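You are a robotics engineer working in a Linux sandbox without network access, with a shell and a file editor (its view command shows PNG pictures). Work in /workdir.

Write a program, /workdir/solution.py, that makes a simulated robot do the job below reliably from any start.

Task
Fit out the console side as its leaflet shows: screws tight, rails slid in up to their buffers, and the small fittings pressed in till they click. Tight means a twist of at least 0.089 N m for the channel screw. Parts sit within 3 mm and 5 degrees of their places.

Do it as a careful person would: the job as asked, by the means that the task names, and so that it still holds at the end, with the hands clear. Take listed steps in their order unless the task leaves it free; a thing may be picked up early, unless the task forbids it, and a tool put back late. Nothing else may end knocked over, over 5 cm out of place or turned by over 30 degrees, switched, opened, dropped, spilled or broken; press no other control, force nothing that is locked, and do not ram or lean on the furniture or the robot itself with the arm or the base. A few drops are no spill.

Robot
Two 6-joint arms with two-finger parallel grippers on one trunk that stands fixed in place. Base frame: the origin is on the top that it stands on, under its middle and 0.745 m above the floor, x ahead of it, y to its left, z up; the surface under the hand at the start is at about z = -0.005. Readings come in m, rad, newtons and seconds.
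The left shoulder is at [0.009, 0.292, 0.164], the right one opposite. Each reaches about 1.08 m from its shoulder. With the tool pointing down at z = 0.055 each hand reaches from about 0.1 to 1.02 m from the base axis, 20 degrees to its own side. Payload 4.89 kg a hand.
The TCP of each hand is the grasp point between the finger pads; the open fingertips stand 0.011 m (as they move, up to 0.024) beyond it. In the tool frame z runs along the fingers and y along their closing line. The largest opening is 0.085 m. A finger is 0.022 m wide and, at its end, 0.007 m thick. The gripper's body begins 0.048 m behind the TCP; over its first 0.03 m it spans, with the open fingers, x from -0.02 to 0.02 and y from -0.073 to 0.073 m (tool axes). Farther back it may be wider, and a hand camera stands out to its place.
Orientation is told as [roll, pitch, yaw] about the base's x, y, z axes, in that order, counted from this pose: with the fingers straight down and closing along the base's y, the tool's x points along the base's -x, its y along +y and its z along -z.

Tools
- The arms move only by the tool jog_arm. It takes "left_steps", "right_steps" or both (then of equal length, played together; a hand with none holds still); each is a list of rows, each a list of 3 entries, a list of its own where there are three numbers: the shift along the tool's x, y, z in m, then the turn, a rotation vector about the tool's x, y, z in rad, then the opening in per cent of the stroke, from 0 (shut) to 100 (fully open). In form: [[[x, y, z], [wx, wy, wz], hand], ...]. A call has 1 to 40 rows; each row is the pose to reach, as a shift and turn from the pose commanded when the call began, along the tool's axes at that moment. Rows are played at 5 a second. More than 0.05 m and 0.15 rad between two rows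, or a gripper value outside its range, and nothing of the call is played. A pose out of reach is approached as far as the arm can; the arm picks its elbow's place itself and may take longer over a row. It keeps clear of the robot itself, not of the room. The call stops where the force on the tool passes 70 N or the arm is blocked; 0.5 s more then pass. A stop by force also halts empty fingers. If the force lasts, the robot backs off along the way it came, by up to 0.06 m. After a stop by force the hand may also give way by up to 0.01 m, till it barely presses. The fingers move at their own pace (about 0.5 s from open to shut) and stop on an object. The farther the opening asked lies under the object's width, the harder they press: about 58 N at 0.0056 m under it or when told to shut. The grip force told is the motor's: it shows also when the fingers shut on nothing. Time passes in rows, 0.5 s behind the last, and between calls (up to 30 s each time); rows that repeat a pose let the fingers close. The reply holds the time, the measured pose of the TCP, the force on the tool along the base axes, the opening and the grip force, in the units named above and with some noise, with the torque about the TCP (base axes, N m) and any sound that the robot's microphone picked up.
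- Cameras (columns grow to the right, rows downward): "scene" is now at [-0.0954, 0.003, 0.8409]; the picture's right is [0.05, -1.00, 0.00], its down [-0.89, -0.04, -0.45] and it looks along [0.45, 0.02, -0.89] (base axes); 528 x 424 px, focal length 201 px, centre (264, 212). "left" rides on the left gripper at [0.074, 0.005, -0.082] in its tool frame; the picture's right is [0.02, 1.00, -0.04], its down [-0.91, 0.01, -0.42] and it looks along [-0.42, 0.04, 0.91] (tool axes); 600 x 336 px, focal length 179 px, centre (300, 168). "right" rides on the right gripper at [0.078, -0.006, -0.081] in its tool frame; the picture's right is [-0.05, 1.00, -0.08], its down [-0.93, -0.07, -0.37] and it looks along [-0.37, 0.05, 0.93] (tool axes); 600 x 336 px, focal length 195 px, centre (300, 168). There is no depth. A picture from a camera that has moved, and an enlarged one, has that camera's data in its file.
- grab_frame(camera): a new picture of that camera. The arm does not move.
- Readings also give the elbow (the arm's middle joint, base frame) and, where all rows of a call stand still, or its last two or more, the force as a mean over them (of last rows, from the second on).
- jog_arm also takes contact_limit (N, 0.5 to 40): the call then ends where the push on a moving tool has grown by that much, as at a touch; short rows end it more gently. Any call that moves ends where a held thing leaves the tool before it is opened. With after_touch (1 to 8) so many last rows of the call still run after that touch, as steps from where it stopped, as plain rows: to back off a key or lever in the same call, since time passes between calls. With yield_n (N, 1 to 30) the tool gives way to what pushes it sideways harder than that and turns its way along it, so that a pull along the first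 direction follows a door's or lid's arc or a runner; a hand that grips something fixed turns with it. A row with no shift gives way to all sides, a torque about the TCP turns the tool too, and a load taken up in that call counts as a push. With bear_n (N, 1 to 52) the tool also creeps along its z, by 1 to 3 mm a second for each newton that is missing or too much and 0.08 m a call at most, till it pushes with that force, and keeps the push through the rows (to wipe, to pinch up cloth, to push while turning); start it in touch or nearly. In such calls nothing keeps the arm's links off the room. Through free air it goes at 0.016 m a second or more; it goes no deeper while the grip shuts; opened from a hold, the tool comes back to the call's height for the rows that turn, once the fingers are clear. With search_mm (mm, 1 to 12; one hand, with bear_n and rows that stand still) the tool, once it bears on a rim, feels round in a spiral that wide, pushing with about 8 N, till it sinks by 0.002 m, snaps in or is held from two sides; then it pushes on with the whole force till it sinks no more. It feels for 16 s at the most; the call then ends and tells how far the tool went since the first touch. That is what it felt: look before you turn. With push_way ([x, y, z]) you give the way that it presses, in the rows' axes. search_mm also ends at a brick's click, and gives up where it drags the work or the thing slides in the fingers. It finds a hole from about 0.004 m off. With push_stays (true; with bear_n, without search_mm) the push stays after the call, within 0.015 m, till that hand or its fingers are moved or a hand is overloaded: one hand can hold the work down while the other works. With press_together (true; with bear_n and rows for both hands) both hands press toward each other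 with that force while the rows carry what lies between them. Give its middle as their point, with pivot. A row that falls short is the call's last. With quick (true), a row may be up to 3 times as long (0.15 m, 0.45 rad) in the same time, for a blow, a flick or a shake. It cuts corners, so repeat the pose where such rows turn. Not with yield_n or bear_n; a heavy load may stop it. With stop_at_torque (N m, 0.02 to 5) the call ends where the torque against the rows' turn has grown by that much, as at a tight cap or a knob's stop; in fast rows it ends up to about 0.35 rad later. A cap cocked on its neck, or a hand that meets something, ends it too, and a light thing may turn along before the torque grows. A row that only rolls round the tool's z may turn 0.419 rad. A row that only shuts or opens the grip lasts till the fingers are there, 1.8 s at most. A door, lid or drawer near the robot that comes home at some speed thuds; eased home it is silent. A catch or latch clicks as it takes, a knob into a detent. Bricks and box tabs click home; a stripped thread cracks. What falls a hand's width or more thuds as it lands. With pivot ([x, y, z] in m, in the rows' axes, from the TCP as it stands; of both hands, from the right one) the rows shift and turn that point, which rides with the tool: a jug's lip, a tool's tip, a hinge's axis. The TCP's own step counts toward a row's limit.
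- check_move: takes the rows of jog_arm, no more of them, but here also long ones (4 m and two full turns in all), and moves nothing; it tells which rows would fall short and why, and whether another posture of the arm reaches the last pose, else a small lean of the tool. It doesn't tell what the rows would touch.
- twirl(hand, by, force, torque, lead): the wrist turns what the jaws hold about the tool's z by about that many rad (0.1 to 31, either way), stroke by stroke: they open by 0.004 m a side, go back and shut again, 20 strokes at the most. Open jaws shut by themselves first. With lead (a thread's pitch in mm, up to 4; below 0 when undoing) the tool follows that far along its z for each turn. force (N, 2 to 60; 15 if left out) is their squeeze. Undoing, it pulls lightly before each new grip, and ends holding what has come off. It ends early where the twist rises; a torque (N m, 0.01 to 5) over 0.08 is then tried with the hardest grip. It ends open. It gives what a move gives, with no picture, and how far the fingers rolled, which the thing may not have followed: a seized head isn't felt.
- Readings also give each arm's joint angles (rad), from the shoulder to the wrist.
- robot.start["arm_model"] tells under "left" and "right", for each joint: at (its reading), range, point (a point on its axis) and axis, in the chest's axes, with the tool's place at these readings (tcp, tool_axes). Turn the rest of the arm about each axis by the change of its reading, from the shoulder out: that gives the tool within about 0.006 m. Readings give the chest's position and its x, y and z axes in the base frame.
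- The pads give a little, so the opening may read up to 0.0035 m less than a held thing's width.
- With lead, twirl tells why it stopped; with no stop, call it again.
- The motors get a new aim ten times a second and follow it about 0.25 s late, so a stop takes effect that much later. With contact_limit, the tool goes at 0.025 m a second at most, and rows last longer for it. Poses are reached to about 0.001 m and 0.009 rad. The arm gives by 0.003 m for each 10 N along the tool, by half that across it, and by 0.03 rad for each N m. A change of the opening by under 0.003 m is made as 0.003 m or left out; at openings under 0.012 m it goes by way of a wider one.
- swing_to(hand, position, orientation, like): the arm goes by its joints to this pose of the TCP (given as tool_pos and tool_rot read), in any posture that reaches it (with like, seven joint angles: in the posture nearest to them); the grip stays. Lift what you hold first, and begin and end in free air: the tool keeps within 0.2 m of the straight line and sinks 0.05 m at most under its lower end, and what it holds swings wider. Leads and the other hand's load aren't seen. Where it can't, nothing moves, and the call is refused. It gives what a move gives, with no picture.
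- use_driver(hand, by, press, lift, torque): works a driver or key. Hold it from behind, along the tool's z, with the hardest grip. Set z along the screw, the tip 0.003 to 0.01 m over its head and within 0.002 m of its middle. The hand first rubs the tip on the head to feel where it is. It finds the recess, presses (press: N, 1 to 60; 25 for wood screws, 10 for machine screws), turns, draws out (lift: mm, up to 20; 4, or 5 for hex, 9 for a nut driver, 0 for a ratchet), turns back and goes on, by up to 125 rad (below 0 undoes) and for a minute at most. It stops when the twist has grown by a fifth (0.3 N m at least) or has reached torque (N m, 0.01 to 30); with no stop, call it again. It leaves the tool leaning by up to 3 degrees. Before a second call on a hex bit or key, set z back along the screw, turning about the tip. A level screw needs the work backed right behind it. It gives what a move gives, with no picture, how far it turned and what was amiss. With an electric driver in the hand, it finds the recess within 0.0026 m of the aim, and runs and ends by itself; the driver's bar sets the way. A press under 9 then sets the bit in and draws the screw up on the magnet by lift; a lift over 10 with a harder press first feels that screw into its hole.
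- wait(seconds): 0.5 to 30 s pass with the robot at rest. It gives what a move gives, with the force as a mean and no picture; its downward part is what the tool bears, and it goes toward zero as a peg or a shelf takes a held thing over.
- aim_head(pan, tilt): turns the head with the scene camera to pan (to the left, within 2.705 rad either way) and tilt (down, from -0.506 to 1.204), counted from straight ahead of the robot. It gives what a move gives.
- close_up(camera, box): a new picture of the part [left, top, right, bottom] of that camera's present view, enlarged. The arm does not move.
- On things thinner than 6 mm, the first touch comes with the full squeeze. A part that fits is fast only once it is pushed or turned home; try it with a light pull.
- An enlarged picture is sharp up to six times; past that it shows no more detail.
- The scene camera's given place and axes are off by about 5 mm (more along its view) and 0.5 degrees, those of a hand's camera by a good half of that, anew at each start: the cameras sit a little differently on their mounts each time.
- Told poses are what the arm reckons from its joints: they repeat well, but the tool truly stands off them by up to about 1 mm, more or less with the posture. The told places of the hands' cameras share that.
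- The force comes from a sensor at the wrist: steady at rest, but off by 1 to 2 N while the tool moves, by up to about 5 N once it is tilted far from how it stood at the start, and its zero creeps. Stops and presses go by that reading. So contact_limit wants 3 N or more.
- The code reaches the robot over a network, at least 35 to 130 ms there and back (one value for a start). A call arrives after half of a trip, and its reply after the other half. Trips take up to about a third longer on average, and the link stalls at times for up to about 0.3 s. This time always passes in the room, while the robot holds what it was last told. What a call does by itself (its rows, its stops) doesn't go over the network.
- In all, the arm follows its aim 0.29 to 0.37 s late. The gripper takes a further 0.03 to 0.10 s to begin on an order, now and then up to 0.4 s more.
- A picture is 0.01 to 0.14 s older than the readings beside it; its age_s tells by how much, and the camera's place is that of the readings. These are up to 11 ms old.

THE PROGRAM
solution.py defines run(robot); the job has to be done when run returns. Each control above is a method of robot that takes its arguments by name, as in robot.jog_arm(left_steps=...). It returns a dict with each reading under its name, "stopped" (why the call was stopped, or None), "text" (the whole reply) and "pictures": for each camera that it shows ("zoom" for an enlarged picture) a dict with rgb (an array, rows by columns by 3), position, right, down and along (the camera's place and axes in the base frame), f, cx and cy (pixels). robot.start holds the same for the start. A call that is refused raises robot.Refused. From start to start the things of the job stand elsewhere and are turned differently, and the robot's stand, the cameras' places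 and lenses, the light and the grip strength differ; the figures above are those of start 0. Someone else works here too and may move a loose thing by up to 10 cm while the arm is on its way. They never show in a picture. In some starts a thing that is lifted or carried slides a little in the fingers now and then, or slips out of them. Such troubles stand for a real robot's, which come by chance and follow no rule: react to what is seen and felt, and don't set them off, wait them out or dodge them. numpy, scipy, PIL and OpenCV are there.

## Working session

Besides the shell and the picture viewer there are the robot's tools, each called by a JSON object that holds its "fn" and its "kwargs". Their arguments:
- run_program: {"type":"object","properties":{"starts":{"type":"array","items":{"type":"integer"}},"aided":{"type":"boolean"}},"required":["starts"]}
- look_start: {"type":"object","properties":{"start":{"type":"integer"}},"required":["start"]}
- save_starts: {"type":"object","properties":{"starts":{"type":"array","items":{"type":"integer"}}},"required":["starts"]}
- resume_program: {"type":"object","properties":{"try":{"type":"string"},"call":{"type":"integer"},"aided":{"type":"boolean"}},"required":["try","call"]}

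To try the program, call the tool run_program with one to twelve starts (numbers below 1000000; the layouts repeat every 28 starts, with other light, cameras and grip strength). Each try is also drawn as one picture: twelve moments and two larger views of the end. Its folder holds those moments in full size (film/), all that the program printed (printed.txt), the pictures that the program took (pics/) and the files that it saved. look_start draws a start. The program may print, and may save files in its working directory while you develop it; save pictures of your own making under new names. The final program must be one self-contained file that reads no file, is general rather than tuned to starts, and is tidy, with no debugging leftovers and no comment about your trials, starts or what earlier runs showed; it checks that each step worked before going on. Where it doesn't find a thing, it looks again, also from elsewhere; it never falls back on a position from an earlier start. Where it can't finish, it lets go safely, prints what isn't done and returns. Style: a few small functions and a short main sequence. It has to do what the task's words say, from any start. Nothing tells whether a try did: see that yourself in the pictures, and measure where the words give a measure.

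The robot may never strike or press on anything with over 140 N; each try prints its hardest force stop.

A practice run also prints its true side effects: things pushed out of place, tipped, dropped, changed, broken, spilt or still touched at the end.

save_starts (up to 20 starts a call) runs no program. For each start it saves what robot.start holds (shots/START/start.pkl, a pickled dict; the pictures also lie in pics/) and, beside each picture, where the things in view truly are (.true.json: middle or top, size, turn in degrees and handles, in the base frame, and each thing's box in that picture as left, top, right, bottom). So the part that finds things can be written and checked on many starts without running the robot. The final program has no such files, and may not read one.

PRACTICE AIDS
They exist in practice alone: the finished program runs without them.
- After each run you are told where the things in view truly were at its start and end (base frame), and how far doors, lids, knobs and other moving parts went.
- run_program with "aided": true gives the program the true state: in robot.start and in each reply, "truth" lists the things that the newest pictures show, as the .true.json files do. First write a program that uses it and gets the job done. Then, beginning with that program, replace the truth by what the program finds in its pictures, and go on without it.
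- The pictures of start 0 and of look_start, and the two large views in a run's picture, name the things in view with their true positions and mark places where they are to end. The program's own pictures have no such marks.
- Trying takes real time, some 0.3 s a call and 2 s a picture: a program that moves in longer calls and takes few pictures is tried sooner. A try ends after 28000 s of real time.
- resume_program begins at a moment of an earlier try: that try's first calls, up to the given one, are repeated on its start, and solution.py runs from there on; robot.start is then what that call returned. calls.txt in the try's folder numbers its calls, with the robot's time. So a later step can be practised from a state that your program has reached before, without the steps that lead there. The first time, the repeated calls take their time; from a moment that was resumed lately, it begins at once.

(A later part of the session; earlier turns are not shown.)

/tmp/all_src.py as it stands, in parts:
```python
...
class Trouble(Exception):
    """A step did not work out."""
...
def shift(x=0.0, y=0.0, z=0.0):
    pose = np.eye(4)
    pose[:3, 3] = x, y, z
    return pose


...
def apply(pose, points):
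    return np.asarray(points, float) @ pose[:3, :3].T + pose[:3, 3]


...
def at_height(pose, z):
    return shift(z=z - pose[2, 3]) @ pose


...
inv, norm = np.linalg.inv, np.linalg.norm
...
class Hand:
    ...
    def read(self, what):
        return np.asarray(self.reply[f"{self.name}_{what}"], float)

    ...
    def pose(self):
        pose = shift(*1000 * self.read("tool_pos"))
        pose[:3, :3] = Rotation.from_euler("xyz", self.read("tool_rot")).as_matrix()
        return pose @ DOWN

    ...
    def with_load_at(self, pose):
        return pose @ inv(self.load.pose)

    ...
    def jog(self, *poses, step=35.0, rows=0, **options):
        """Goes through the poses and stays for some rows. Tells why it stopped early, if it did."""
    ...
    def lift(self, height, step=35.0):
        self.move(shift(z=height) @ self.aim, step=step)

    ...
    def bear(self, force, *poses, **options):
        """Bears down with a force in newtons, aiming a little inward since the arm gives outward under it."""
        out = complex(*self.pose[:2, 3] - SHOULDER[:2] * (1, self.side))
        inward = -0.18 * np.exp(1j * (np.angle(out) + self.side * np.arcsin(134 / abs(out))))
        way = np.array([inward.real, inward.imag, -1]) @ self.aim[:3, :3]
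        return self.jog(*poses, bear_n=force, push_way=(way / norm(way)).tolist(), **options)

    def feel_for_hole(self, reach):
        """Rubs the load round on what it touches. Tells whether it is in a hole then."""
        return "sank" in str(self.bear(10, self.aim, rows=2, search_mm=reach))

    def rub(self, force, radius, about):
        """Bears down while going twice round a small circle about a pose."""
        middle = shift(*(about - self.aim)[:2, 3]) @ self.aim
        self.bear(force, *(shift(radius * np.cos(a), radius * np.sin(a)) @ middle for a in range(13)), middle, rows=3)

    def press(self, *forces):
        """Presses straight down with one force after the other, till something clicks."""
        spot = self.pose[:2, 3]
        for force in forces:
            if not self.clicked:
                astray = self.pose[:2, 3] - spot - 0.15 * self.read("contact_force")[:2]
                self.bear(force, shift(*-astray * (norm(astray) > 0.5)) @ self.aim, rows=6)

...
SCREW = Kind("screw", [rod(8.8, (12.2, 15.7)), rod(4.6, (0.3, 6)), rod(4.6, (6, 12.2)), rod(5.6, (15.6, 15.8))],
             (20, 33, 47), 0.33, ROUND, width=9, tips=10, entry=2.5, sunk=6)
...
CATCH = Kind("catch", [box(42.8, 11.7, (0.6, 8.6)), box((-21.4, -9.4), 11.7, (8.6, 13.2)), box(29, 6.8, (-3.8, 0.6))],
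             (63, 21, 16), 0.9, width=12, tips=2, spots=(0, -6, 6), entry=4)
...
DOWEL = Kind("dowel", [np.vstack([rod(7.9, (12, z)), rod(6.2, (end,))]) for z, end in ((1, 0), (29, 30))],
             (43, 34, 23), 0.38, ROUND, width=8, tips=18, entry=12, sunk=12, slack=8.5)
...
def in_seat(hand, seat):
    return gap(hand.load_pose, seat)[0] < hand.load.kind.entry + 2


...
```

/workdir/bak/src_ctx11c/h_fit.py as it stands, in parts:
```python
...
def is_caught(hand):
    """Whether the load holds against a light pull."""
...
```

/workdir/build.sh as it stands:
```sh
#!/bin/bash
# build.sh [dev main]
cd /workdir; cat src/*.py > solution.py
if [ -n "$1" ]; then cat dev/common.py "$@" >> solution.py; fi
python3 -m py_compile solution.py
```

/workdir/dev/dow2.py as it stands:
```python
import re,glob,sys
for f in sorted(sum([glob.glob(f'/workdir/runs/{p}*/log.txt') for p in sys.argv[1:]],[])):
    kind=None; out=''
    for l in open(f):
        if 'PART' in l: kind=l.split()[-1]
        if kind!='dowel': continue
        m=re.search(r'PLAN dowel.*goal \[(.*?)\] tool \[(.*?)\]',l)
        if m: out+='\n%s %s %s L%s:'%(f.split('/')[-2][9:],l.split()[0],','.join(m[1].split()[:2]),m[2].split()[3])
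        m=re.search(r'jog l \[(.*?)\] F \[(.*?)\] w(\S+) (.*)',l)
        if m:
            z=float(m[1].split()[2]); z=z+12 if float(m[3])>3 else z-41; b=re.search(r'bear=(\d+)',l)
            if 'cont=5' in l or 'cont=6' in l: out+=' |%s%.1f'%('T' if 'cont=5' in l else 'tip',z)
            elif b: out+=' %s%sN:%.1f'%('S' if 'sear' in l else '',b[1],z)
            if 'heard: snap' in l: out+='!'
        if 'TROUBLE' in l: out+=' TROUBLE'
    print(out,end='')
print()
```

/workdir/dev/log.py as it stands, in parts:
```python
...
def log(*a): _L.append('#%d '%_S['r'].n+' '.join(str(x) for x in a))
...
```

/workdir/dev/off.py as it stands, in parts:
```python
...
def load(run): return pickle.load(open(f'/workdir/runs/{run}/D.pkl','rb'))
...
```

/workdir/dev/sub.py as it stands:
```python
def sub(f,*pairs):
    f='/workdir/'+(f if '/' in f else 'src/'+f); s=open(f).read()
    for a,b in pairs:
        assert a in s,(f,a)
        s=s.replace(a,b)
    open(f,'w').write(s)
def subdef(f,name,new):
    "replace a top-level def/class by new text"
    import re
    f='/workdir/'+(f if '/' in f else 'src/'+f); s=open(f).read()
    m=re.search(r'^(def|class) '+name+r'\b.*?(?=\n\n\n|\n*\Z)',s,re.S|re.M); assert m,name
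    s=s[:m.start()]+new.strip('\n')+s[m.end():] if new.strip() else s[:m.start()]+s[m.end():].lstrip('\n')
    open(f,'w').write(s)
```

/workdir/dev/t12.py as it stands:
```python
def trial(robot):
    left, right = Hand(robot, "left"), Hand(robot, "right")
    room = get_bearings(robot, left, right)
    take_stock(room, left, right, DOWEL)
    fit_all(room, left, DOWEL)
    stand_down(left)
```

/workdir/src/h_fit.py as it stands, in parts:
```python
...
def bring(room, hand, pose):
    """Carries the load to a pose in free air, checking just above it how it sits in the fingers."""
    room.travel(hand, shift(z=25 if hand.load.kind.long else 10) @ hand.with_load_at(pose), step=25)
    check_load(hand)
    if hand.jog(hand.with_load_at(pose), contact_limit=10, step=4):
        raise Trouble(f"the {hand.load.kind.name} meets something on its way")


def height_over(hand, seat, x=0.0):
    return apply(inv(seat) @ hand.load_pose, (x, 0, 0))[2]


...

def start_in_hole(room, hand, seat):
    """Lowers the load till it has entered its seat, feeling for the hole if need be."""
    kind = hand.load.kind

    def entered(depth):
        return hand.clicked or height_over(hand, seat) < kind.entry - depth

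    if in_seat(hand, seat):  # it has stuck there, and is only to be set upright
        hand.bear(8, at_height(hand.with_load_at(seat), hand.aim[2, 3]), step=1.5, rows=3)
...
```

```bash
cd /workdir; python3 - <<'EOF'
exec(open('/workdir/dev/sub.py').read())
subdef('h_fit.py','start_in_hole','''
def try_hole(hand, seat, reach):
    """Lowers the load till it touches, and feels for its hole. Tells whether it has entered."""
    kind, hand.clicked = hand.load.kind, False
    hand.jog(shift(z=-kind.entry - 7) @ hand.aim, contact_limit=5, step=1.5)
    rim = max(kind.entry, height_over(hand, seat))

    def entered(depth):
        return hand.clicked or height_over(hand, seat) < rim - depth

    if kind not in (CATCH, DOWEL):  # a free search would drag the rail along, or tip the dowel over
        return entered(5) or hand.feel_for_hole(reach) or entered(1.5 if kind is SCREW else 3)
    for radius, depth in ((1.2, 0.42 * kind.entry), (0.6 + reach / 2, 1.7)):
        if not entered(depth):
            hand.rub(8, radius, hand.with_load_at(seat))
    if kind is DOWEL and entered(1.7):
        hand.press(20)
        return entered(3.6)
    return entered(1.7)


def start_in_hole(room, hand, seat):
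    """Gets the load to stand in its seat."""
    kind = hand.load.kind
    if in_seat(hand, seat):  # it has stuck there, and is only to be set upright
        hand.bear(8, at_height(hand.with_load_at(seat), hand.aim[2, 3]), step=1.5, rows=3)
        hand.rub(8, 1.2, hand.with_load_at(seat))
        return
    for reach, aside in ((3, 0), (5, 1.8), (7, -1.8)):
        bring(room, hand, seat @ shift(aside, 0, kind.entry + 4))
        if try_hole(hand, seat, reach) or is_caught(hand):
            break
        hand.lift(kind.entry + 5, step=5)
    else:
        raise Trouble(f"the {kind.name} does not go into its hole")
    astray = (hand.load_pose - seat)[:2, 3]
    if norm(astray) > 3:
        hand.bear(4, shift(*-0.8 * astray) @ hand.aim, step=1.5, rows=2)
''')
EOF
cat > dev/t15.py <<'EOF'
_do=draw_out; _E=[(2.2,0,0),(-2.2,0,2),(0,1.8,-1.5),(-3,0,0),(1.5,0,0),(0.8,0,0)]
def draw_out(hand):
    _do(hand)
    if _E and hand.load.kind is DOWEL and apply(inv(hand.panel),hand.pose[:3,3])[0]>180: e=_E.pop(0); hand.load.pose=hand.load.pose@shift(*e); log('ERR',e)
EOF
./build.sh dev/log.py dev/t15.py dev/t12.py
```

```text
(no output)
```

{"fn": "run_program", "kwargs": {"starts": [429,24,412,5], "aided": true}}

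```text
start 429: the program ran to its end; ended at 935 s after 651 calls; force stops 0; side effects: none; picture: runs/075_start429/film.png
truly, at the start (base frame, m): runner channel middle [0.241, 0.362, 0.008], turned -86.0 degrees; runner rail middle [0.397, 0.344, 0.018], turned -91.0 degrees; runner channel middle [0.319, 0.356, 0.008], turned -93.0 degrees; runner rail middle [0.482, 0.33, 0.018], turned -109.0 degrees; runner buffer middle [0.269, -0.195, 0.022], turned -102.0 degrees; release catch middle [0.307, -0.25, 0.017], turned -97.0 degrees; panel clip middle [0.257, -0.304, 0.017], turned -7.0 degrees; runner buffer middle [0.271, -0.237, 0.022], turned -123.0 degrees; release catch middle [0.297, -0.339, 0.017], turned -97.0 degrees; panel clip middle [0.249, -0.369, 0.017], turned -7.0 degrees; channel screw middle [0.22, -0.209, 0.014], turned -97.0 degrees; channel screw middle [0.214, -0.259, 0.014], turned -97.0 degrees; channel screw middle [0.208, -0.308, 0.014], turned -97.0 degrees; channel screw middle [0.202, -0.358, 0.014], turned -97.0 degrees; cross screwdriver middle [0.472, -0.23, 0.097], turned -69.0 degrees; console side leaflet middle [0.614, 0.11, 0.128], turned -95.0 degrees
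truly, at the end (base frame, m): runner channel middle [0.241, 0.362, 0.008], turned -86.0 degrees; runner rail middle [0.397, 0.344, 0.018], turned -91.0 degrees; runner channel middle [0.319, 0.356, 0.008], turned -93.0 degrees; runner rail middle [0.482, 0.33, 0.018], turned -109.0 degrees; runner buffer middle [0.269, -0.195, 0.022], turned -102.0 degrees; release catch middle [0.307, -0.25, 0.017], turned -97.0 degrees; panel clip middle [0.257, -0.304, 0.017], turned -7.0 degrees; runner buffer middle [0.271, -0.237, 0.022], turned -123.0 degrees; release catch middle [0.297, -0.339, 0.017], turned -97.0 degrees; panel clip middle [0.249, -0.369, 0.017], turned -7.0 degrees; channel screw middle [0.22, -0.209, 0.014], turned -97.0 degrees; fluted dowel middle [0.199, -0.075, 0.04], turned -86.0 degrees; fluted dowel middle [0.425, 0.008, 0.04], turned -99.0 degrees; fluted dowel middle [0.412, -0.101, 0.04], turned -96.0 degrees; console side middle [0.319, 0.021, 0.029], turned -97.0 degrees; cross screwdriver middle [0.472, -0.23, 0.097], turned -69.0 degrees
truly, parts that move: way bar (green end pushed in: it drives in; red: o slides from -5 (shut) to 5 (open) mm: 5 at the start, 5 to 5 on the way, 5 at the end; electric cross screwdriver shaft turns from 0 (shut) to 360 (open) degrees: 0.1 at the start, 0.1 to 0.1 on the way, 0.1 at the end
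#101 STOP stopped in row 7 (left hand): the held thing left the tool; the commanded pose is now the measured one
#101 TROUBLE the left arm was stopped in row 7 (left hand): the held thing left the tool; the commanded pose is n
A fresh attempt with the dowel: the left arm was stopped in row 7 (left hand): the held thing left the tool; the commanded pose is now the measured one.
#126 not taken dowel w17.8 False
#297 TROUBLE the dowel does not click in
A fresh attempt with the dowel: the dowel does not click in.
#327 not taken dowel w16.4 False
#398 not taken dowel w16.1 True
#553 not taken dowel w17.8 False
calls 651 cpu 172 real 957

start 24: the program ran to its end; ended at 840 s after 517 calls; force stops 0; side effects: none; picture: runs/075_start24/film.png
truly, at the start (base frame, m): runner channel middle [0.274, 0.35, 0.007], turned -94.0 degrees; runner rail middle [0.413, 0.312, 0.016], turned -94.0 degrees; runner channel middle [0.345, 0.341, 0.007], turned -98.0 degrees; runner rail middle [0.491, 0.343, 0.016], turned -99.0 degrees; runner buffer middle [0.266, -0.227, 0.021], turned -90.0 degrees; release catch middle [0.306, -0.267, 0.015], turned -99.0 degrees; panel clip middle [0.253, -0.32, 0.015], turned -9.0 degrees; runner buffer middle [0.26, -0.272, 0.021], turned -102.0 degrees; release catch middle [0.292, -0.356, 0.015], turned -99.0 degrees; panel clip middle [0.243, -0.384, 0.015], turned -9.0 degrees; fluted dowel middle [0.168, -0.272, 0.013], turned -99.0 degrees; fluted dowel middle [0.162, -0.312, 0.013], turned -99.0 degrees; fluted dowel middle [0.156, -0.351, 0.013], turned -99.0 degrees; console side leaflet middle [0.633, 0.112, 0.127], turned -93.0 degrees; electric cross screwdriver middle [0.43, -0.336, 0.153], turned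 -82.0 degrees; way bar (green end pushed in: it drives in; red: o middle [0.425, -0.337, 0.103], slid to 0.005 (shut -0.005, open 0.005)
truly, at the end (base frame, m): runner channel middle [0.274, 0.35, 0.007], turned -94.0 degrees; runner rail middle [0.413, 0.312, 0.016], turned -94.0 degrees; runner channel middle [0.345, 0.341, 0.007], turned -98.0 degrees; runner rail middle [0.491, 0.343, 0.016], turned -99.0 degrees; runner buffer middle [0.266, -0.227, 0.021], turned -90.0 degrees; release catch middle [0.306, -0.267, 0.015], turned -99.0 degrees; panel clip middle [0.253, -0.32, 0.015], turned -9.0 degrees; runner buffer middle [0.26, -0.272, 0.021], turned -102.0 degrees; release catch middle [0.292, -0.356, 0.015], turned -99.0 degrees; panel clip middle [0.243, -0.384, 0.015], turned -9.0 degrees; fluted dowel middle [0.204, -0.089, 0.039], turned -91.0 degrees; console side middle [0.326, 0.003, 0.027], turned -99.0 degrees; cross screwdriver middle [0.419, -0.253, 0.095], turned -82.0 degrees; electric cross screwdriver middle [0.43, -0.336, 0.153], turned -82.0 degrees; tool block middle [0.425, -0.294, 0.029], turned -82.0 degrees
truly, parts that move: way bar (green end pushed in: it drives in; red: o slides from -5 (shut) to 5 (open) mm: 5 at the start, 5 to 5 on the way, 5 at the end; electric cross screwdriver shaft turns from 0 (shut) to 360 (open) degrees: 0.1 at the start, 0.1 to 0.1 on the way, 0.1 at the end
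#146 STOP stopped in row 10 (left hand): the held thing left the tool; the commanded pose is now the measured one
#146 TROUBLE the left arm was stopped in row 10 (left hand): the held thing left the tool; the commanded pose is 
A fresh attempt with the dowel: the left arm was stopped in row 10 (left hand): the held thing left the tool; the commanded pose is now the measured one.
#332 TROUBLE the dowel does not click in
A fresh attempt with the dowel: the dowel does not click in.
calls 517 cpu 108 real 851

start 412: the program ran to its end; ended at 548 s after 348 calls; force stops 0; side effects: none; picture: runs/075_start412/film.png
truly, at the start (base frame, m): runner channel middle [0.192, 0.388, 0.009], turned -89.0 degrees; runner rail middle [0.362, 0.399, 0.018], turned -91.0 degrees; runner channel middle [0.277, 0.38, 0.009], turned -81.0 degrees; runner rail middle [0.437, 0.41, 0.018], turned -85.0 degrees; runner buffer middle [0.363, -0.144, 0.022], turned -92.0 degrees; release catch middle [0.391, -0.206, 0.017], turned -85.0 degrees; panel clip middle [0.352, -0.269, 0.017], turned 5.0 degrees; runner buffer middle [0.339, -0.224, 0.022], turned -105.0 degrees; release catch middle [0.399, -0.295, 0.017], turned -85.0 degrees; panel clip middle [0.358, -0.334, 0.017], turned 5.0 degrees; channel screw middle [0.297, -0.184, 0.014], turned -85.0 degrees; channel screw middle [0.305, -0.283, 0.014], turned -85.0 degrees; fluted dowel middle [0.251, -0.163, 0.015], turned -85.0 degrees; fluted dowel middle [0.255, -0.203, 0.015], turned -85.0 degrees; fluted dowel middle [0.258, -0.242, 0.015], turned -85.0 degrees; fluted dowel middle [0.262, -0.282, 0.015], turned -85.0 degrees
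truly, at the end (base frame, m): runner channel middle [0.192, 0.388, 0.009], turned -89.0 degrees; runner rail middle [0.362, 0.399, 0.018], turned -91.0 degrees; runner channel middle [0.277, 0.38, 0.009], turned -81.0 degrees; runner rail middle [0.437, 0.41, 0.018], turned -85.0 degrees; runner buffer middle [0.363, -0.144, 0.022], turned -92.0 degrees; release catch middle [0.391, -0.206, 0.017], turned -85.0 degrees; panel clip middle [0.352, -0.269, 0.017], turned 5.0 degrees; runner buffer middle [0.339, -0.224, 0.022], turned -105.0 degrees; release catch middle [0.399, -0.295, 0.017], turned -85.0 degrees; panel clip middle [0.358, -0.334, 0.017], turned 5.0 degrees; fluted dowel middle [0.249, -0.057, 0.04], turned -81.0 degrees; console side middle [0.347, 0.061, 0.029], turned -85.0 degrees; cross screwdriver middle [0.508, -0.228, 0.097], turned -104.0 degrees; electric cross screwdriver middle [0.487, -0.309, 0.155], turned -104.0 degrees; tool block middle [0.498, -0.268, 0.031], turned -104.0 degrees; console side leaflet middle [0.617, 0.148, 0.129], turned -79.0 degrees
truly, parts that move: way bar (green end pushed in: it drives in; red: o slides from -5 (shut) to 5 (open) mm: 5 at the start, 5 to 5 on the way, 5 at the end; electric cross screwdriver shaft turns from 0 (shut) to 360 (open) degrees: 0.1 at the start, 0.1 to 0.1 on the way, 0.1 at the end
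#200 TROUBLE the dowel does not go into its hole
A fresh attempt with the dowel: the dowel does not go into its hole.
calls 348 cpu 44 real 505

start 5: the program ran to its end; ended at 527 s after 349 calls; force stops 0; side effects: none; picture: runs/075_start5/film.png
truly, at the start (base frame, m): runner channel middle [0.234, 0.343, 0.009], turned -95.0 degrees; runner rail middle [0.427, 0.362, 0.018], turned -87.0 degrees; runner channel middle [0.344, 0.316, 0.009], turned -95.0 degrees; runner rail middle [0.492, 0.3, 0.018], turned -96.0 degrees; runner buffer middle [0.266, -0.221, 0.023], turned -87.0 degrees; release catch middle [0.304, -0.266, 0.017], turned -98.0 degrees; panel clip middle [0.252, -0.32, 0.017], turned -8.0 degrees; runner buffer middle [0.257, -0.273, 0.023], turned -88.0 degrees; release catch middle [0.291, -0.356, 0.017], turned -98.0 degrees; panel clip middle [0.243, -0.384, 0.017], turned -8.0 degrees; cross screwdriver middle [0.448, -0.322, 0.097], turned -109.0 degrees; electric cross screwdriver middle [0.42, -0.401, 0.155], turned -109.0 degrees; console side leaflet middle [0.608, 0.065, 0.129], turned -94.0 degrees; way bar (green end pushed in: it drives in; red: o middle [0.415, -0.4, 0.105], slid to 0.005 (shut -0.005, open 0.005); console side middle [0.323, 0.004, 0.029], turned -98.0 degrees; tool block middle [0.435, -0.361, 0.031], turned -109.0 degrees
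truly, at the end (base frame, m): runner channel middle [0.234, 0.343, 0.009], turned -95.0 degrees; runner rail middle [0.427, 0.362, 0.018], turned -87.0 degrees; runner channel middle [0.344, 0.316, 0.009], turned -95.0 degrees; runner rail middle [0.492, 0.3, 0.018], turned -96.0 degrees; runner buffer middle [0.266, -0.221, 0.023], turned -87.0 degrees; release catch middle [0.304, -0.266, 0.017], turned -98.0 degrees; panel clip middle [0.252, -0.32, 0.017], turned -8.0 degrees; runner buffer middle [0.257, -0.273, 0.023], turned -88.0 degrees; release catch middle [0.291, -0.356, 0.017], turned -98.0 degrees; panel clip middle [0.243, -0.384, 0.017], turned -8.0 degrees; fluted dowel middle [0.2, -0.089, 0.04], turned -86.0 degrees; console side middle [0.322, 0.004, 0.029], turned -98.0 degrees; cross screwdriver middle [0.448, -0.322, 0.097], turned -109.0 degrees; electric cross screwdriver middle [0.42, -0.401, 0.155], turned -109.0 degrees; tool block middle [0.435, -0.361, 0.031], turned -109.0 degrees
truly, parts that move: way bar (green end pushed in: it drives in; red: o slides from -5 (shut) to 5 (open) mm: 5 at the start, 5 to 5 on the way, 5 at the end; electric cross screwdriver shaft turns from 0 (shut) to 360 (open) degrees: 0.1 at the start, 0.1 to 0.1 on the way, 0.1 at the end
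calls 349 cpu 36 real 505
```

```bash
cd /workdir && python3 dev/dow2.py 075 | sed -E 's/ (10|45)N:[-0-9.]+( |$)/ /g' | cut -c1-200
```

```text
24 #89 -110,107 L0: |T9.5 8N:9.5 20N:9.5 |T5.1 20N:1.5 20N:1.4 |tip4.8 20N:4.3 30N:-0.1! 
24 #133 0,107 L0: TROUBLE
24 #181 131,-77 L0: |T16.2
24 #209 255,-115 L45: |T-20.6 S10N:-20.7
24 #237 0,107 L0: |T11.7 8N:11.6 8N:11.3 |T11.6 8N:11.4 8N:5.9 20N:4.6 20N:4.5 |tip7.2 20N:4.8 30N:-0.2! 
24 #283 110,107 L0: |T12.0 8N:11.8 8N:11.6 |T11.4 8N:11.4 8N:10.8 |T10.9 8N:10.5 8N:6.4 20N:4.4 20N:2.1 |tip-1.5 TROUBLE
24 #355 110,107 L29: |T9.9 8N:8.1 20N:5.5 20N:5.4 |tip5.6 20N:4.8 30N:-0.1! 
24 #390 -110,-107 L0: |T11.9 8N:11.7 8N:11.3 |T9.9 8N:8.5 20N:4.7 20N:4.7 |tip6.2 20N:5.5 30N:4.2 40N:-1.5! 
24 #444 0,-107 L20: |T9.1 8N:9.0 20N:5.3 20N:5.2 |tip6.0 20N:5.6 30N:4.0 40N:-0.2! 
24 #479 110,-107 L38: |T10.1 8N:9.6 20N:6.1 20N:5.8 |tip6.3 20N:5.7 30N:4.4 40N:-0.5! 
412 #89 -110,107 L0: |T9.1 8N:9.1 20N:9.1 |T4.8 20N:-0.5 20N:-3.6!
412 #122 -0,107 L0: |T14.0 8N:13.9 8N:10.5 20N:5.7 20N:5.3 |tip4.9 20N:4.2 30N:0.0! 
412 #157 110,107 L0: |T10.7 8N:10.6 8N:10.4 |T10.4 8N:10.3 20N:10.3 |T10.2 8N:10.2 20N:10.2 TROUBLE |T-16.6 S10N:-23.9
412 #219 110,107 L0: |T11.7 8N:11.7 8N:8.0 20N:4.4 20N:4.4 |tip6.4 20N:6.0 30N:5.8 40N:-0.1! 
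412 #255 -110,-107 L0: |T10.6 8N:9.5 20N:6.3 20N:5.8 |tip6.8 20N:6.0 30N:5.0 40N:0.0! 
412 #290 -0,-107 L0: |T9.0 8N:5.2 20N:1.8 20N:-0.6!
412 #313 110,-107 L0: |T10.9 8N:8.8 20N:5.4 20N:5.3 |tip6.6 20N:6.0 30N:4.7 40N:-0.1! 
429 #89 -110,107 L0: TROUBLE
429 #117 -110,107 L0:
429 #129 -110,107 L0: |T14.1 8N:14.1 8N:13.8 |T13.8 8N:13.7 8N:9.8 20N:7.6 20N:7.6 |tip7.8 20N:6.5 30N:6.4 40N:5.2 52N:-0.3! 
429 #177 0,107 L0: |T10.4 8N:7.1 20N:3.6 20N:3.5 |tip5.9 20N:5.4 30N:0.7! 
429 #211 110,107 L0: |T12.1 8N:12.0 8N:7.3 20N:4.3 20N:4.2 |tip5.6 20N:5.1 30N:0.4! 
429 #248 -110,-107 L10: |T11.9 8N:11.8 8N:11.4 |T11.3 8N:11.2 8N:10.7 |T10.8 8N:10.6 8N:8.2 20N:7.5 20N:7.1 |tip-1.1 TROUBLE
429 #321 -110,-107 L21:
429 #350 -110,-107 L19:
429 #401 -110,-107 L21: |T10.3 8N:7.3 20N:5.4 20N:5.1 |tip5.4 20N:4.6 30N:0.1! 
429 #440 0,-107 L20: |T9.5 8N:8.6 20N:4.6 20N:4.6 |tip6.5 20N:5.7 30N:4.6 40N:0.0! 
429 #543 110,-107 L0:
429 #589 131,-77 L0: |T16.8
429 #616 110,-107 L31: |T8.6 8N:7.6 20N:5.7 20N:5.2 |tip6.3 20N:5.5 30N:4.1 40N:-0.2! 
5 #89 -110,107 L0: |T12.1 8N:12.0 8N:11.7 |T11.1 8N:7.3 20N:4.9 20N:4.8 |tip5.7 20N:5.2 30N:4.2 40N:-0.3! 
5 #135 0,107 L0: |T13.7 8N:13.7 8N:13.6 |T13.6 8N:13.6 8N:10.2 20N:6.4 20N:6.3 |tip6.0 20N:5.3 30N:4.4 40N:-0.4! 
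5 #182 110,107 L0: |T10.3 8N:10.3 8N:5.6 20N:2.8 20N:1.6 |tip4.1 20N:3.5 30N:-0.4! 
5 #220 -110,-107 L0: |T12.3 8N:12.3 8N:12.0 |T11.6 8N:11.7 8N:7.2 20N:5.7 20N:5.7 |tip7.4 20N:5.8 30N:3.8 40N:-0.4! 
5 #276 0,-107 L20: |T10.6 8N:8.9 20N:4.9 20N:4.7 |tip5.3 20N:4.6 30N:-0.5! 
5 #311 110,-107 L38: |T12.1 8N:8.9 20N:4.9 20N:4.8 |tip5.5 20N:4.7 30N:0.0! 
```

```bash
cd /workdir; python3 - <<'EOF'
exec(open('/workdir/dev/sub.py').read())
sub('h_fit.py',
("""    kind, hand.clicked = hand.load.kind, False
    hand.jog(shift(z=-kind.entry - 7) @ hand.aim,""","""    kind, above, hand.clicked = hand.load.kind, hand.aim, False
    hand.jog(shift(z=-kind.entry - 7) @ above,"""),
("(0.6 + reach / 2, 1.7)","(2.1, 1.7)"),
("""            hand.rub(8, radius, hand.with_load_at(seat))
    if kind is DOWEL""","""            hand.rub(8, radius, above)
    if kind is DOWEL"""),
("    for reach, aside in ((3, 0), (5, 1.8), (7, -1.8)):","    for aside in (0, 2, -2, 4, -4):"),
("try_hole(hand, seat, reach) or","try_hole(hand, seat, 3 + abs(aside)) or"))
EOF
./build.sh dev/log.py dev/t15.py dev/t12.py; for f in runs/06[0358]*/log.txt runs/074*/log.txt; do grep -c "check_load catch" $f; done | sort | uniq -c
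```

```text
     50 2
      1 3
```

{"fn": "run_program", "kwargs": {"starts": [429,24,412], "aided": true}}

```text
start 429: the program ran to its end; ended at 514 s after 372 calls; force stops 0; side effects: none; picture: runs/076_start429/film.png
truly, at the start (base frame, m): runner channel middle [0.241, 0.362, 0.008], turned -86.0 degrees; runner rail middle [0.397, 0.344, 0.018], turned -91.0 degrees; runner channel middle [0.319, 0.356, 0.008], turned -93.0 degrees; runner rail middle [0.482, 0.33, 0.018], turned -109.0 degrees; runner buffer middle [0.269, -0.195, 0.022], turned -102.0 degrees; release catch middle [0.307, -0.25, 0.017], turned -97.0 degrees; panel clip middle [0.257, -0.304, 0.017], turned -7.0 degrees; runner buffer middle [0.271, -0.237, 0.022], turned -123.0 degrees; release catch middle [0.297, -0.339, 0.017], turned -97.0 degrees; panel clip middle [0.249, -0.369, 0.017], turned -7.0 degrees; channel screw middle [0.22, -0.209, 0.014], turned -97.0 degrees; channel screw middle [0.214, -0.259, 0.014], turned -97.0 degrees; channel screw middle [0.208, -0.308, 0.014], turned -97.0 degrees; channel screw middle [0.202, -0.358, 0.014], turned -97.0 degrees; cross screwdriver middle [0.472, -0.23, 0.097], turned -69.0 degrees; console side leaflet middle [0.614, 0.11, 0.128], turned -95.0 degrees
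truly, at the end (base frame, m): runner channel middle [0.241, 0.362, 0.008], turned -86.0 degrees; runner rail middle [0.397, 0.344, 0.018], turned -91.0 degrees; runner channel middle [0.319, 0.356, 0.008], turned -93.0 degrees; runner rail middle [0.482, 0.33, 0.018], turned -109.0 degrees; runner buffer middle [0.269, -0.195, 0.022], turned -102.0 degrees; release catch middle [0.307, -0.25, 0.017], turned -97.0 degrees; panel clip middle [0.257, -0.304, 0.017], turned -7.0 degrees; runner buffer middle [0.271, -0.237, 0.022], turned -123.0 degrees; release catch middle [0.297, -0.339, 0.017], turned -97.0 degrees; panel clip middle [0.249, -0.369, 0.017], turned -7.0 degrees; channel screw middle [0.22, -0.209, 0.014], turned -97.0 degrees; fluted dowel middle [0.199, -0.075, 0.04], turned -98.0 degrees; console side middle [0.319, 0.021, 0.029], turned -97.0 degrees; cross screwdriver middle [0.472, -0.23, 0.097], turned -69.0 degrees; electric cross screwdriver middle [0.501, -0.309, 0.155], turned -69.0 degrees; tool block middle [0.486, -0.268, 0.031], turned -69.0 degrees
truly, parts that move: way bar (green end pushed in: it drives in; red: o slides from -5 (shut) to 5 (open) mm: 5 at the start, 5 to 5 on the way, 5 at the end; electric cross screwdriver shaft turns from 0 (shut) to 360 (open) degrees: 0.1 at the start, 0.1 to 0.1 on the way, 0.1 at the end
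#101 STOP stopped in row 21 (left hand): the held thing left the tool; the commanded pose is now the measured one
#101 TROUBLE the left arm was stopped in row 21 (left hand): the held thing left the tool; the commanded pose is 
A fresh attempt with the dowel: the left arm was stopped in row 21 (left hand): the held thing left the tool; the commanded pose is now the measured one.
#246 STOP stopped in row 4 (left hand): the held thing left the tool; the commanded pose is now the measured one
#246 TROUBLE the left arm was stopped in row 4 (left hand): the held thing left the tool; the commanded pose is n
A fresh attempt with the dowel: the left arm was stopped in row 4 (left hand): the held thing left the tool; the commanded pose is now the measured one.
calls 372 cpu 42 real 483

start 24: the program ran to its end; ended at 865 s after 535 calls; force stops 0; side effects: none; picture: runs/076_start24/film.png
truly, at the start (base frame, m): runner channel middle [0.274, 0.35, 0.007], turned -94.0 degrees; runner rail middle [0.413, 0.312, 0.016], turned -94.0 degrees; runner channel middle [0.345, 0.341, 0.007], turned -98.0 degrees; runner rail middle [0.491, 0.343, 0.016], turned -99.0 degrees; runner buffer middle [0.266, -0.227, 0.021], turned -90.0 degrees; release catch middle [0.306, -0.267, 0.015], turned -99.0 degrees; panel clip middle [0.253, -0.32, 0.015], turned -9.0 degrees; runner buffer middle [0.26, -0.272, 0.021], turned -102.0 degrees; release catch middle [0.292, -0.356, 0.015], turned -99.0 degrees; panel clip middle [0.243, -0.384, 0.015], turned -9.0 degrees; fluted dowel middle [0.168, -0.272, 0.013], turned -99.0 degrees; fluted dowel middle [0.162, -0.312, 0.013], turned -99.0 degrees; fluted dowel middle [0.156, -0.351, 0.013], turned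 -99.0 degrees; console side leaflet middle [0.633, 0.112, 0.127], turned -93.0 degrees; electric cross screwdriver middle [0.43, -0.336, 0.153], turned -82.0 degrees; way bar (green end pushed in: it drives in; red: o middle [0.425, -0.337, 0.103], slid to 0.005 (shut -0.005, open 0.005)
truly, at the end (base frame, m): runner channel middle [0.274, 0.35, 0.007], turned -94.0 degrees; runner rail middle [0.413, 0.312, 0.016], turned -94.0 degrees; runner channel middle [0.345, 0.341, 0.007], turned -98.0 degrees; runner rail middle [0.491, 0.343, 0.016], turned -99.0 degrees; runner buffer middle [0.266, -0.227, 0.021], turned -90.0 degrees; release catch middle [0.306, -0.267, 0.015], turned -99.0 degrees; panel clip middle [0.253, -0.32, 0.015], turned -9.0 degrees; runner buffer middle [0.26, -0.272, 0.021], turned -102.0 degrees; release catch middle [0.292, -0.356, 0.015], turned -99.0 degrees; panel clip middle [0.243, -0.384, 0.015], turned -9.0 degrees; fluted dowel middle [0.204, -0.089, 0.039], turned -93.0 degrees; console side middle [0.326, 0.003, 0.027], turned -99.0 degrees; cross screwdriver middle [0.419, -0.253, 0.095], turned -82.0 degrees; electric cross screwdriver middle [0.43, -0.336, 0.153], turned -82.0 degrees; tool block middle [0.425, -0.294, 0.029], turned -82.0 degrees
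truly, parts that move: way bar (green end pushed in: it drives in; red: o slides from -5 (shut) to 5 (open) mm: 5 at the start, 5 to 5 on the way, 5 at the end; electric cross screwdriver shaft turns from 0 (shut) to 360 (open) degrees: 0.1 at the start, 0.1 to 0.1 on the way, 0.1 at the end
#278 TROUBLE the dowel does not go into its hole
A fresh attempt with the dowel: the dowel does not go into its hole.
#395 TROUBLE the dowel does not click in
A fresh attempt with the dowel: the dowel does not click in.
calls 535 cpu 56 real 888

start 412: the program ran to its end; ended at 888 s after 510 calls; force stops 0; side effects: none; picture: runs/076_start412/film.png
truly, at the start (base frame, m): runner channel middle [0.192, 0.388, 0.009], turned -89.0 degrees; runner rail middle [0.362, 0.399, 0.018], turned -91.0 degrees; runner channel middle [0.277, 0.38, 0.009], turned -81.0 degrees; runner rail middle [0.437, 0.41, 0.018], turned -85.0 degrees; runner buffer middle [0.363, -0.144, 0.022], turned -92.0 degrees; release catch middle [0.391, -0.206, 0.017], turned -85.0 degrees; panel clip middle [0.352, -0.269, 0.017], turned 5.0 degrees; runner buffer middle [0.339, -0.224, 0.022], turned -105.0 degrees; release catch middle [0.399, -0.295, 0.017], turned -85.0 degrees; panel clip middle [0.358, -0.334, 0.017], turned 5.0 degrees; channel screw middle [0.297, -0.184, 0.014], turned -85.0 degrees; channel screw middle [0.305, -0.283, 0.014], turned -85.0 degrees; fluted dowel middle [0.251, -0.163, 0.015], turned -85.0 degrees; fluted dowel middle [0.255, -0.203, 0.015], turned -85.0 degrees; fluted dowel middle [0.258, -0.242, 0.015], turned -85.0 degrees; fluted dowel middle [0.262, -0.282, 0.015], turned -85.0 degrees
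truly, at the end (base frame, m): runner channel middle [0.192, 0.388, 0.009], turned -89.0 degrees; runner rail middle [0.362, 0.399, 0.018], turned -91.0 degrees; runner channel middle [0.277, 0.38, 0.009], turned -81.0 degrees; runner rail middle [0.437, 0.41, 0.018], turned -85.0 degrees; runner buffer middle [0.363, -0.144, 0.022], turned -92.0 degrees; release catch middle [0.391, -0.206, 0.017], turned -85.0 degrees; panel clip middle [0.352, -0.269, 0.017], turned 5.0 degrees; runner buffer middle [0.339, -0.224, 0.022], turned -105.0 degrees; release catch middle [0.399, -0.295, 0.017], turned -85.0 degrees; panel clip middle [0.358, -0.334, 0.017], turned 5.0 degrees; fluted dowel middle [0.249, -0.057, 0.04], turned -85.0 degrees; console side middle [0.347, 0.062, 0.029], turned -85.0 degrees; cross screwdriver middle [0.508, -0.228, 0.097], turned -104.0 degrees; electric cross screwdriver middle [0.487, -0.309, 0.155], turned -104.0 degrees; tool block middle [0.498, -0.268, 0.031], turned -104.0 degrees; console side leaflet middle [0.617, 0.148, 0.129], turned -79.0 degrees
truly, parts that move: way bar (green end pushed in: it drives in; red: o slides from -5 (shut) to 5 (open) mm: 5 at the start, 5 to 5 on the way, 5 at the end; electric cross screwdriver shaft turns from 0 (shut) to 360 (open) degrees: 0.1 at the start, 0.1 to 0.1 on the way, 0.1 at the end
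#325 TROUBLE the dowel does not go into its hole
A fresh attempt with the dowel: the dowel does not go into its hole.
#349 not taken dowel w14.4 True
#369 not taken dowel w16.0 False
calls 510 cpu 131 real 904
```

```bash
cd /workdir && python3 dev/dow2.py 076 | sed -E 's/ (10|45)N:[-0-9.]+( |$)/ /g' | cut -c1-200
```

```text
24 #89 -110,107 L0: |T9.2 8N:9.1 20N:9.1 |T8.5 8N:8.6 20N:8.5 |T8.7 8N:8.6 20N:8.6 |T4.0 20N:0.9 4N:1.0 20N:0.1 |tip4.3 20N:3.7 30N:-0.5! 
24 #156 0,107 L0: |T13.7 8N:13.7 8N:13.7 |T13.5 8N:13.4 8N:13.3 |T9.5 8N:6.9 20N:5.2 20N:4.8 |tip4.2 20N:3.7 30N:-0.7! 
24 #212 110,107 L0: |T10.2 8N:10.2 20N:10.1 |T10.4 8N:10.3 20N:10.2 |T10.2 8N:10.2 20N:10.0 |T10.3 8N:10.3 20N:10.2 |T10.1 8N:10.1 20N:10.0 TROUBLE |T-16.1 S10N:-28.4
24 #297 110,107 L0: |T12.2 8N:12.0 8N:11.8 |T11.9 8N:11.8 8N:11.7 |T10.2 8N:7.5 20N:4.5 20N:4.4 |tip5.4 20N:4.5 30N:3.6 40N:-0.9! 
24 #357 -110,-107 L0: |T9.9 8N:9.7 20N:9.6 |T9.3 8N:9.1 20N:8.3 4N:8.8 20N:8.7 |tip-1.0 TROUBLE
24 #418 -110,-107 L20: |T10.4 8N:8.2 20N:5.3 20N:5.3 |tip5.6 20N:5.2 30N:4.3 40N:-0.7! 
24 #461 0,-107 L20: |T9.5 8N:9.1 20N:5.7 20N:5.6 |tip5.9 20N:5.2 30N:4.3 40N:-0.6! 
24 #497 110,-107 L38: |T10.3 8N:9.7 20N:5.9 20N:5.4 |tip5.9 20N:5.3 30N:4.0 40N:-0.7! 
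412 #89 -110,107 L0: |T8.9 8N:8.8 20N:8.8 |T3.4 20N:-0.5 20N:-3.8!
412 #122 0,107 L0: |T13.8 8N:13.8 8N:13.7 |T13.7 8N:13.7 8N:13.5 |T11.8 8N:7.3 20N:4.1 20N:1.0!
412 #168 110,107 L0: |T10.8 8N:10.8 8N:7.1 20N:2.2 20N:2.1 |tip4.4 20N:3.7 30N:-0.5! 
412 #203 -110,-107 L0: |T12.3 8N:12.2 8N:11.9 |T11.7 8N:11.7 8N:11.5 |T10.6 8N:8.5 20N:4.8 20N:4.8 |tip6.0 20N:5.1 30N:4.3 40N:-0.6! 
412 #260 -0,-107 L0: |T12.0 8N:11.8 8N:11.7 |T11.4 8N:11.0 8N:10.6 |T11.5 8N:11.5 8N:10.9 |T10.0 8N:9.8 20N:8.9 |T9.6 8N:9.7 20N:9.1 TROUBLE |T-18.6 S10N:-24.5
412 #343 215,-115 L44:
412 #360 131,-77 L1:
412 #397 131,-77 L0: |T14.9
412 #423 215,-115 L45: |T-20.8 S10N:-20.8
412 #451 -0,-107 L0: |T10.0 8N:5.7 20N:2.3 20N:-0.8!
412 #475 110,-107 L0: |T10.5 8N:9.5 20N:5.0 20N:5.0 |tip5.8 20N:5.4 30N:3.6 40N:-0.5! 
429 #89 -110,107 L0: TROUBLE
429 #126 -110,107 L0: |T8.1 8N:7.7 20N:4.9 20N:4.8 |tip6.1 20N:5.5 30N:4.5 40N:-1.0! 
429 #163 0,107 L0: |T13.8 8N:13.7 8N:9.6 20N:5.8 20N:5.8 |tip5.6 20N:4.9 30N:1.3! 
429 #199 110,107 L0: |T9.1 8N:9.0 20N:3.5 20N:3.4 |tip6.2 20N:5.6 30N:0.2! 
429 #234 -110,-107 L0: TROUBLE
429 #262 -110,-107 L0: |T9.4 8N:6.7 20N:4.2 20N:4.1 |tip5.9 20N:5.1 30N:0.2! 
429 #298 0,-107 L10: |T10.4 8N:7.4 20N:4.7 20N:4.3 |tip5.3 20N:4.7 30N:0.2! 
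429 #336 110,-107 L20: |T10.3 8N:8.7 20N:5.4 20N:5.2 |tip6.5 20N:6.0 30N:4.8 40N:0.1! 
```

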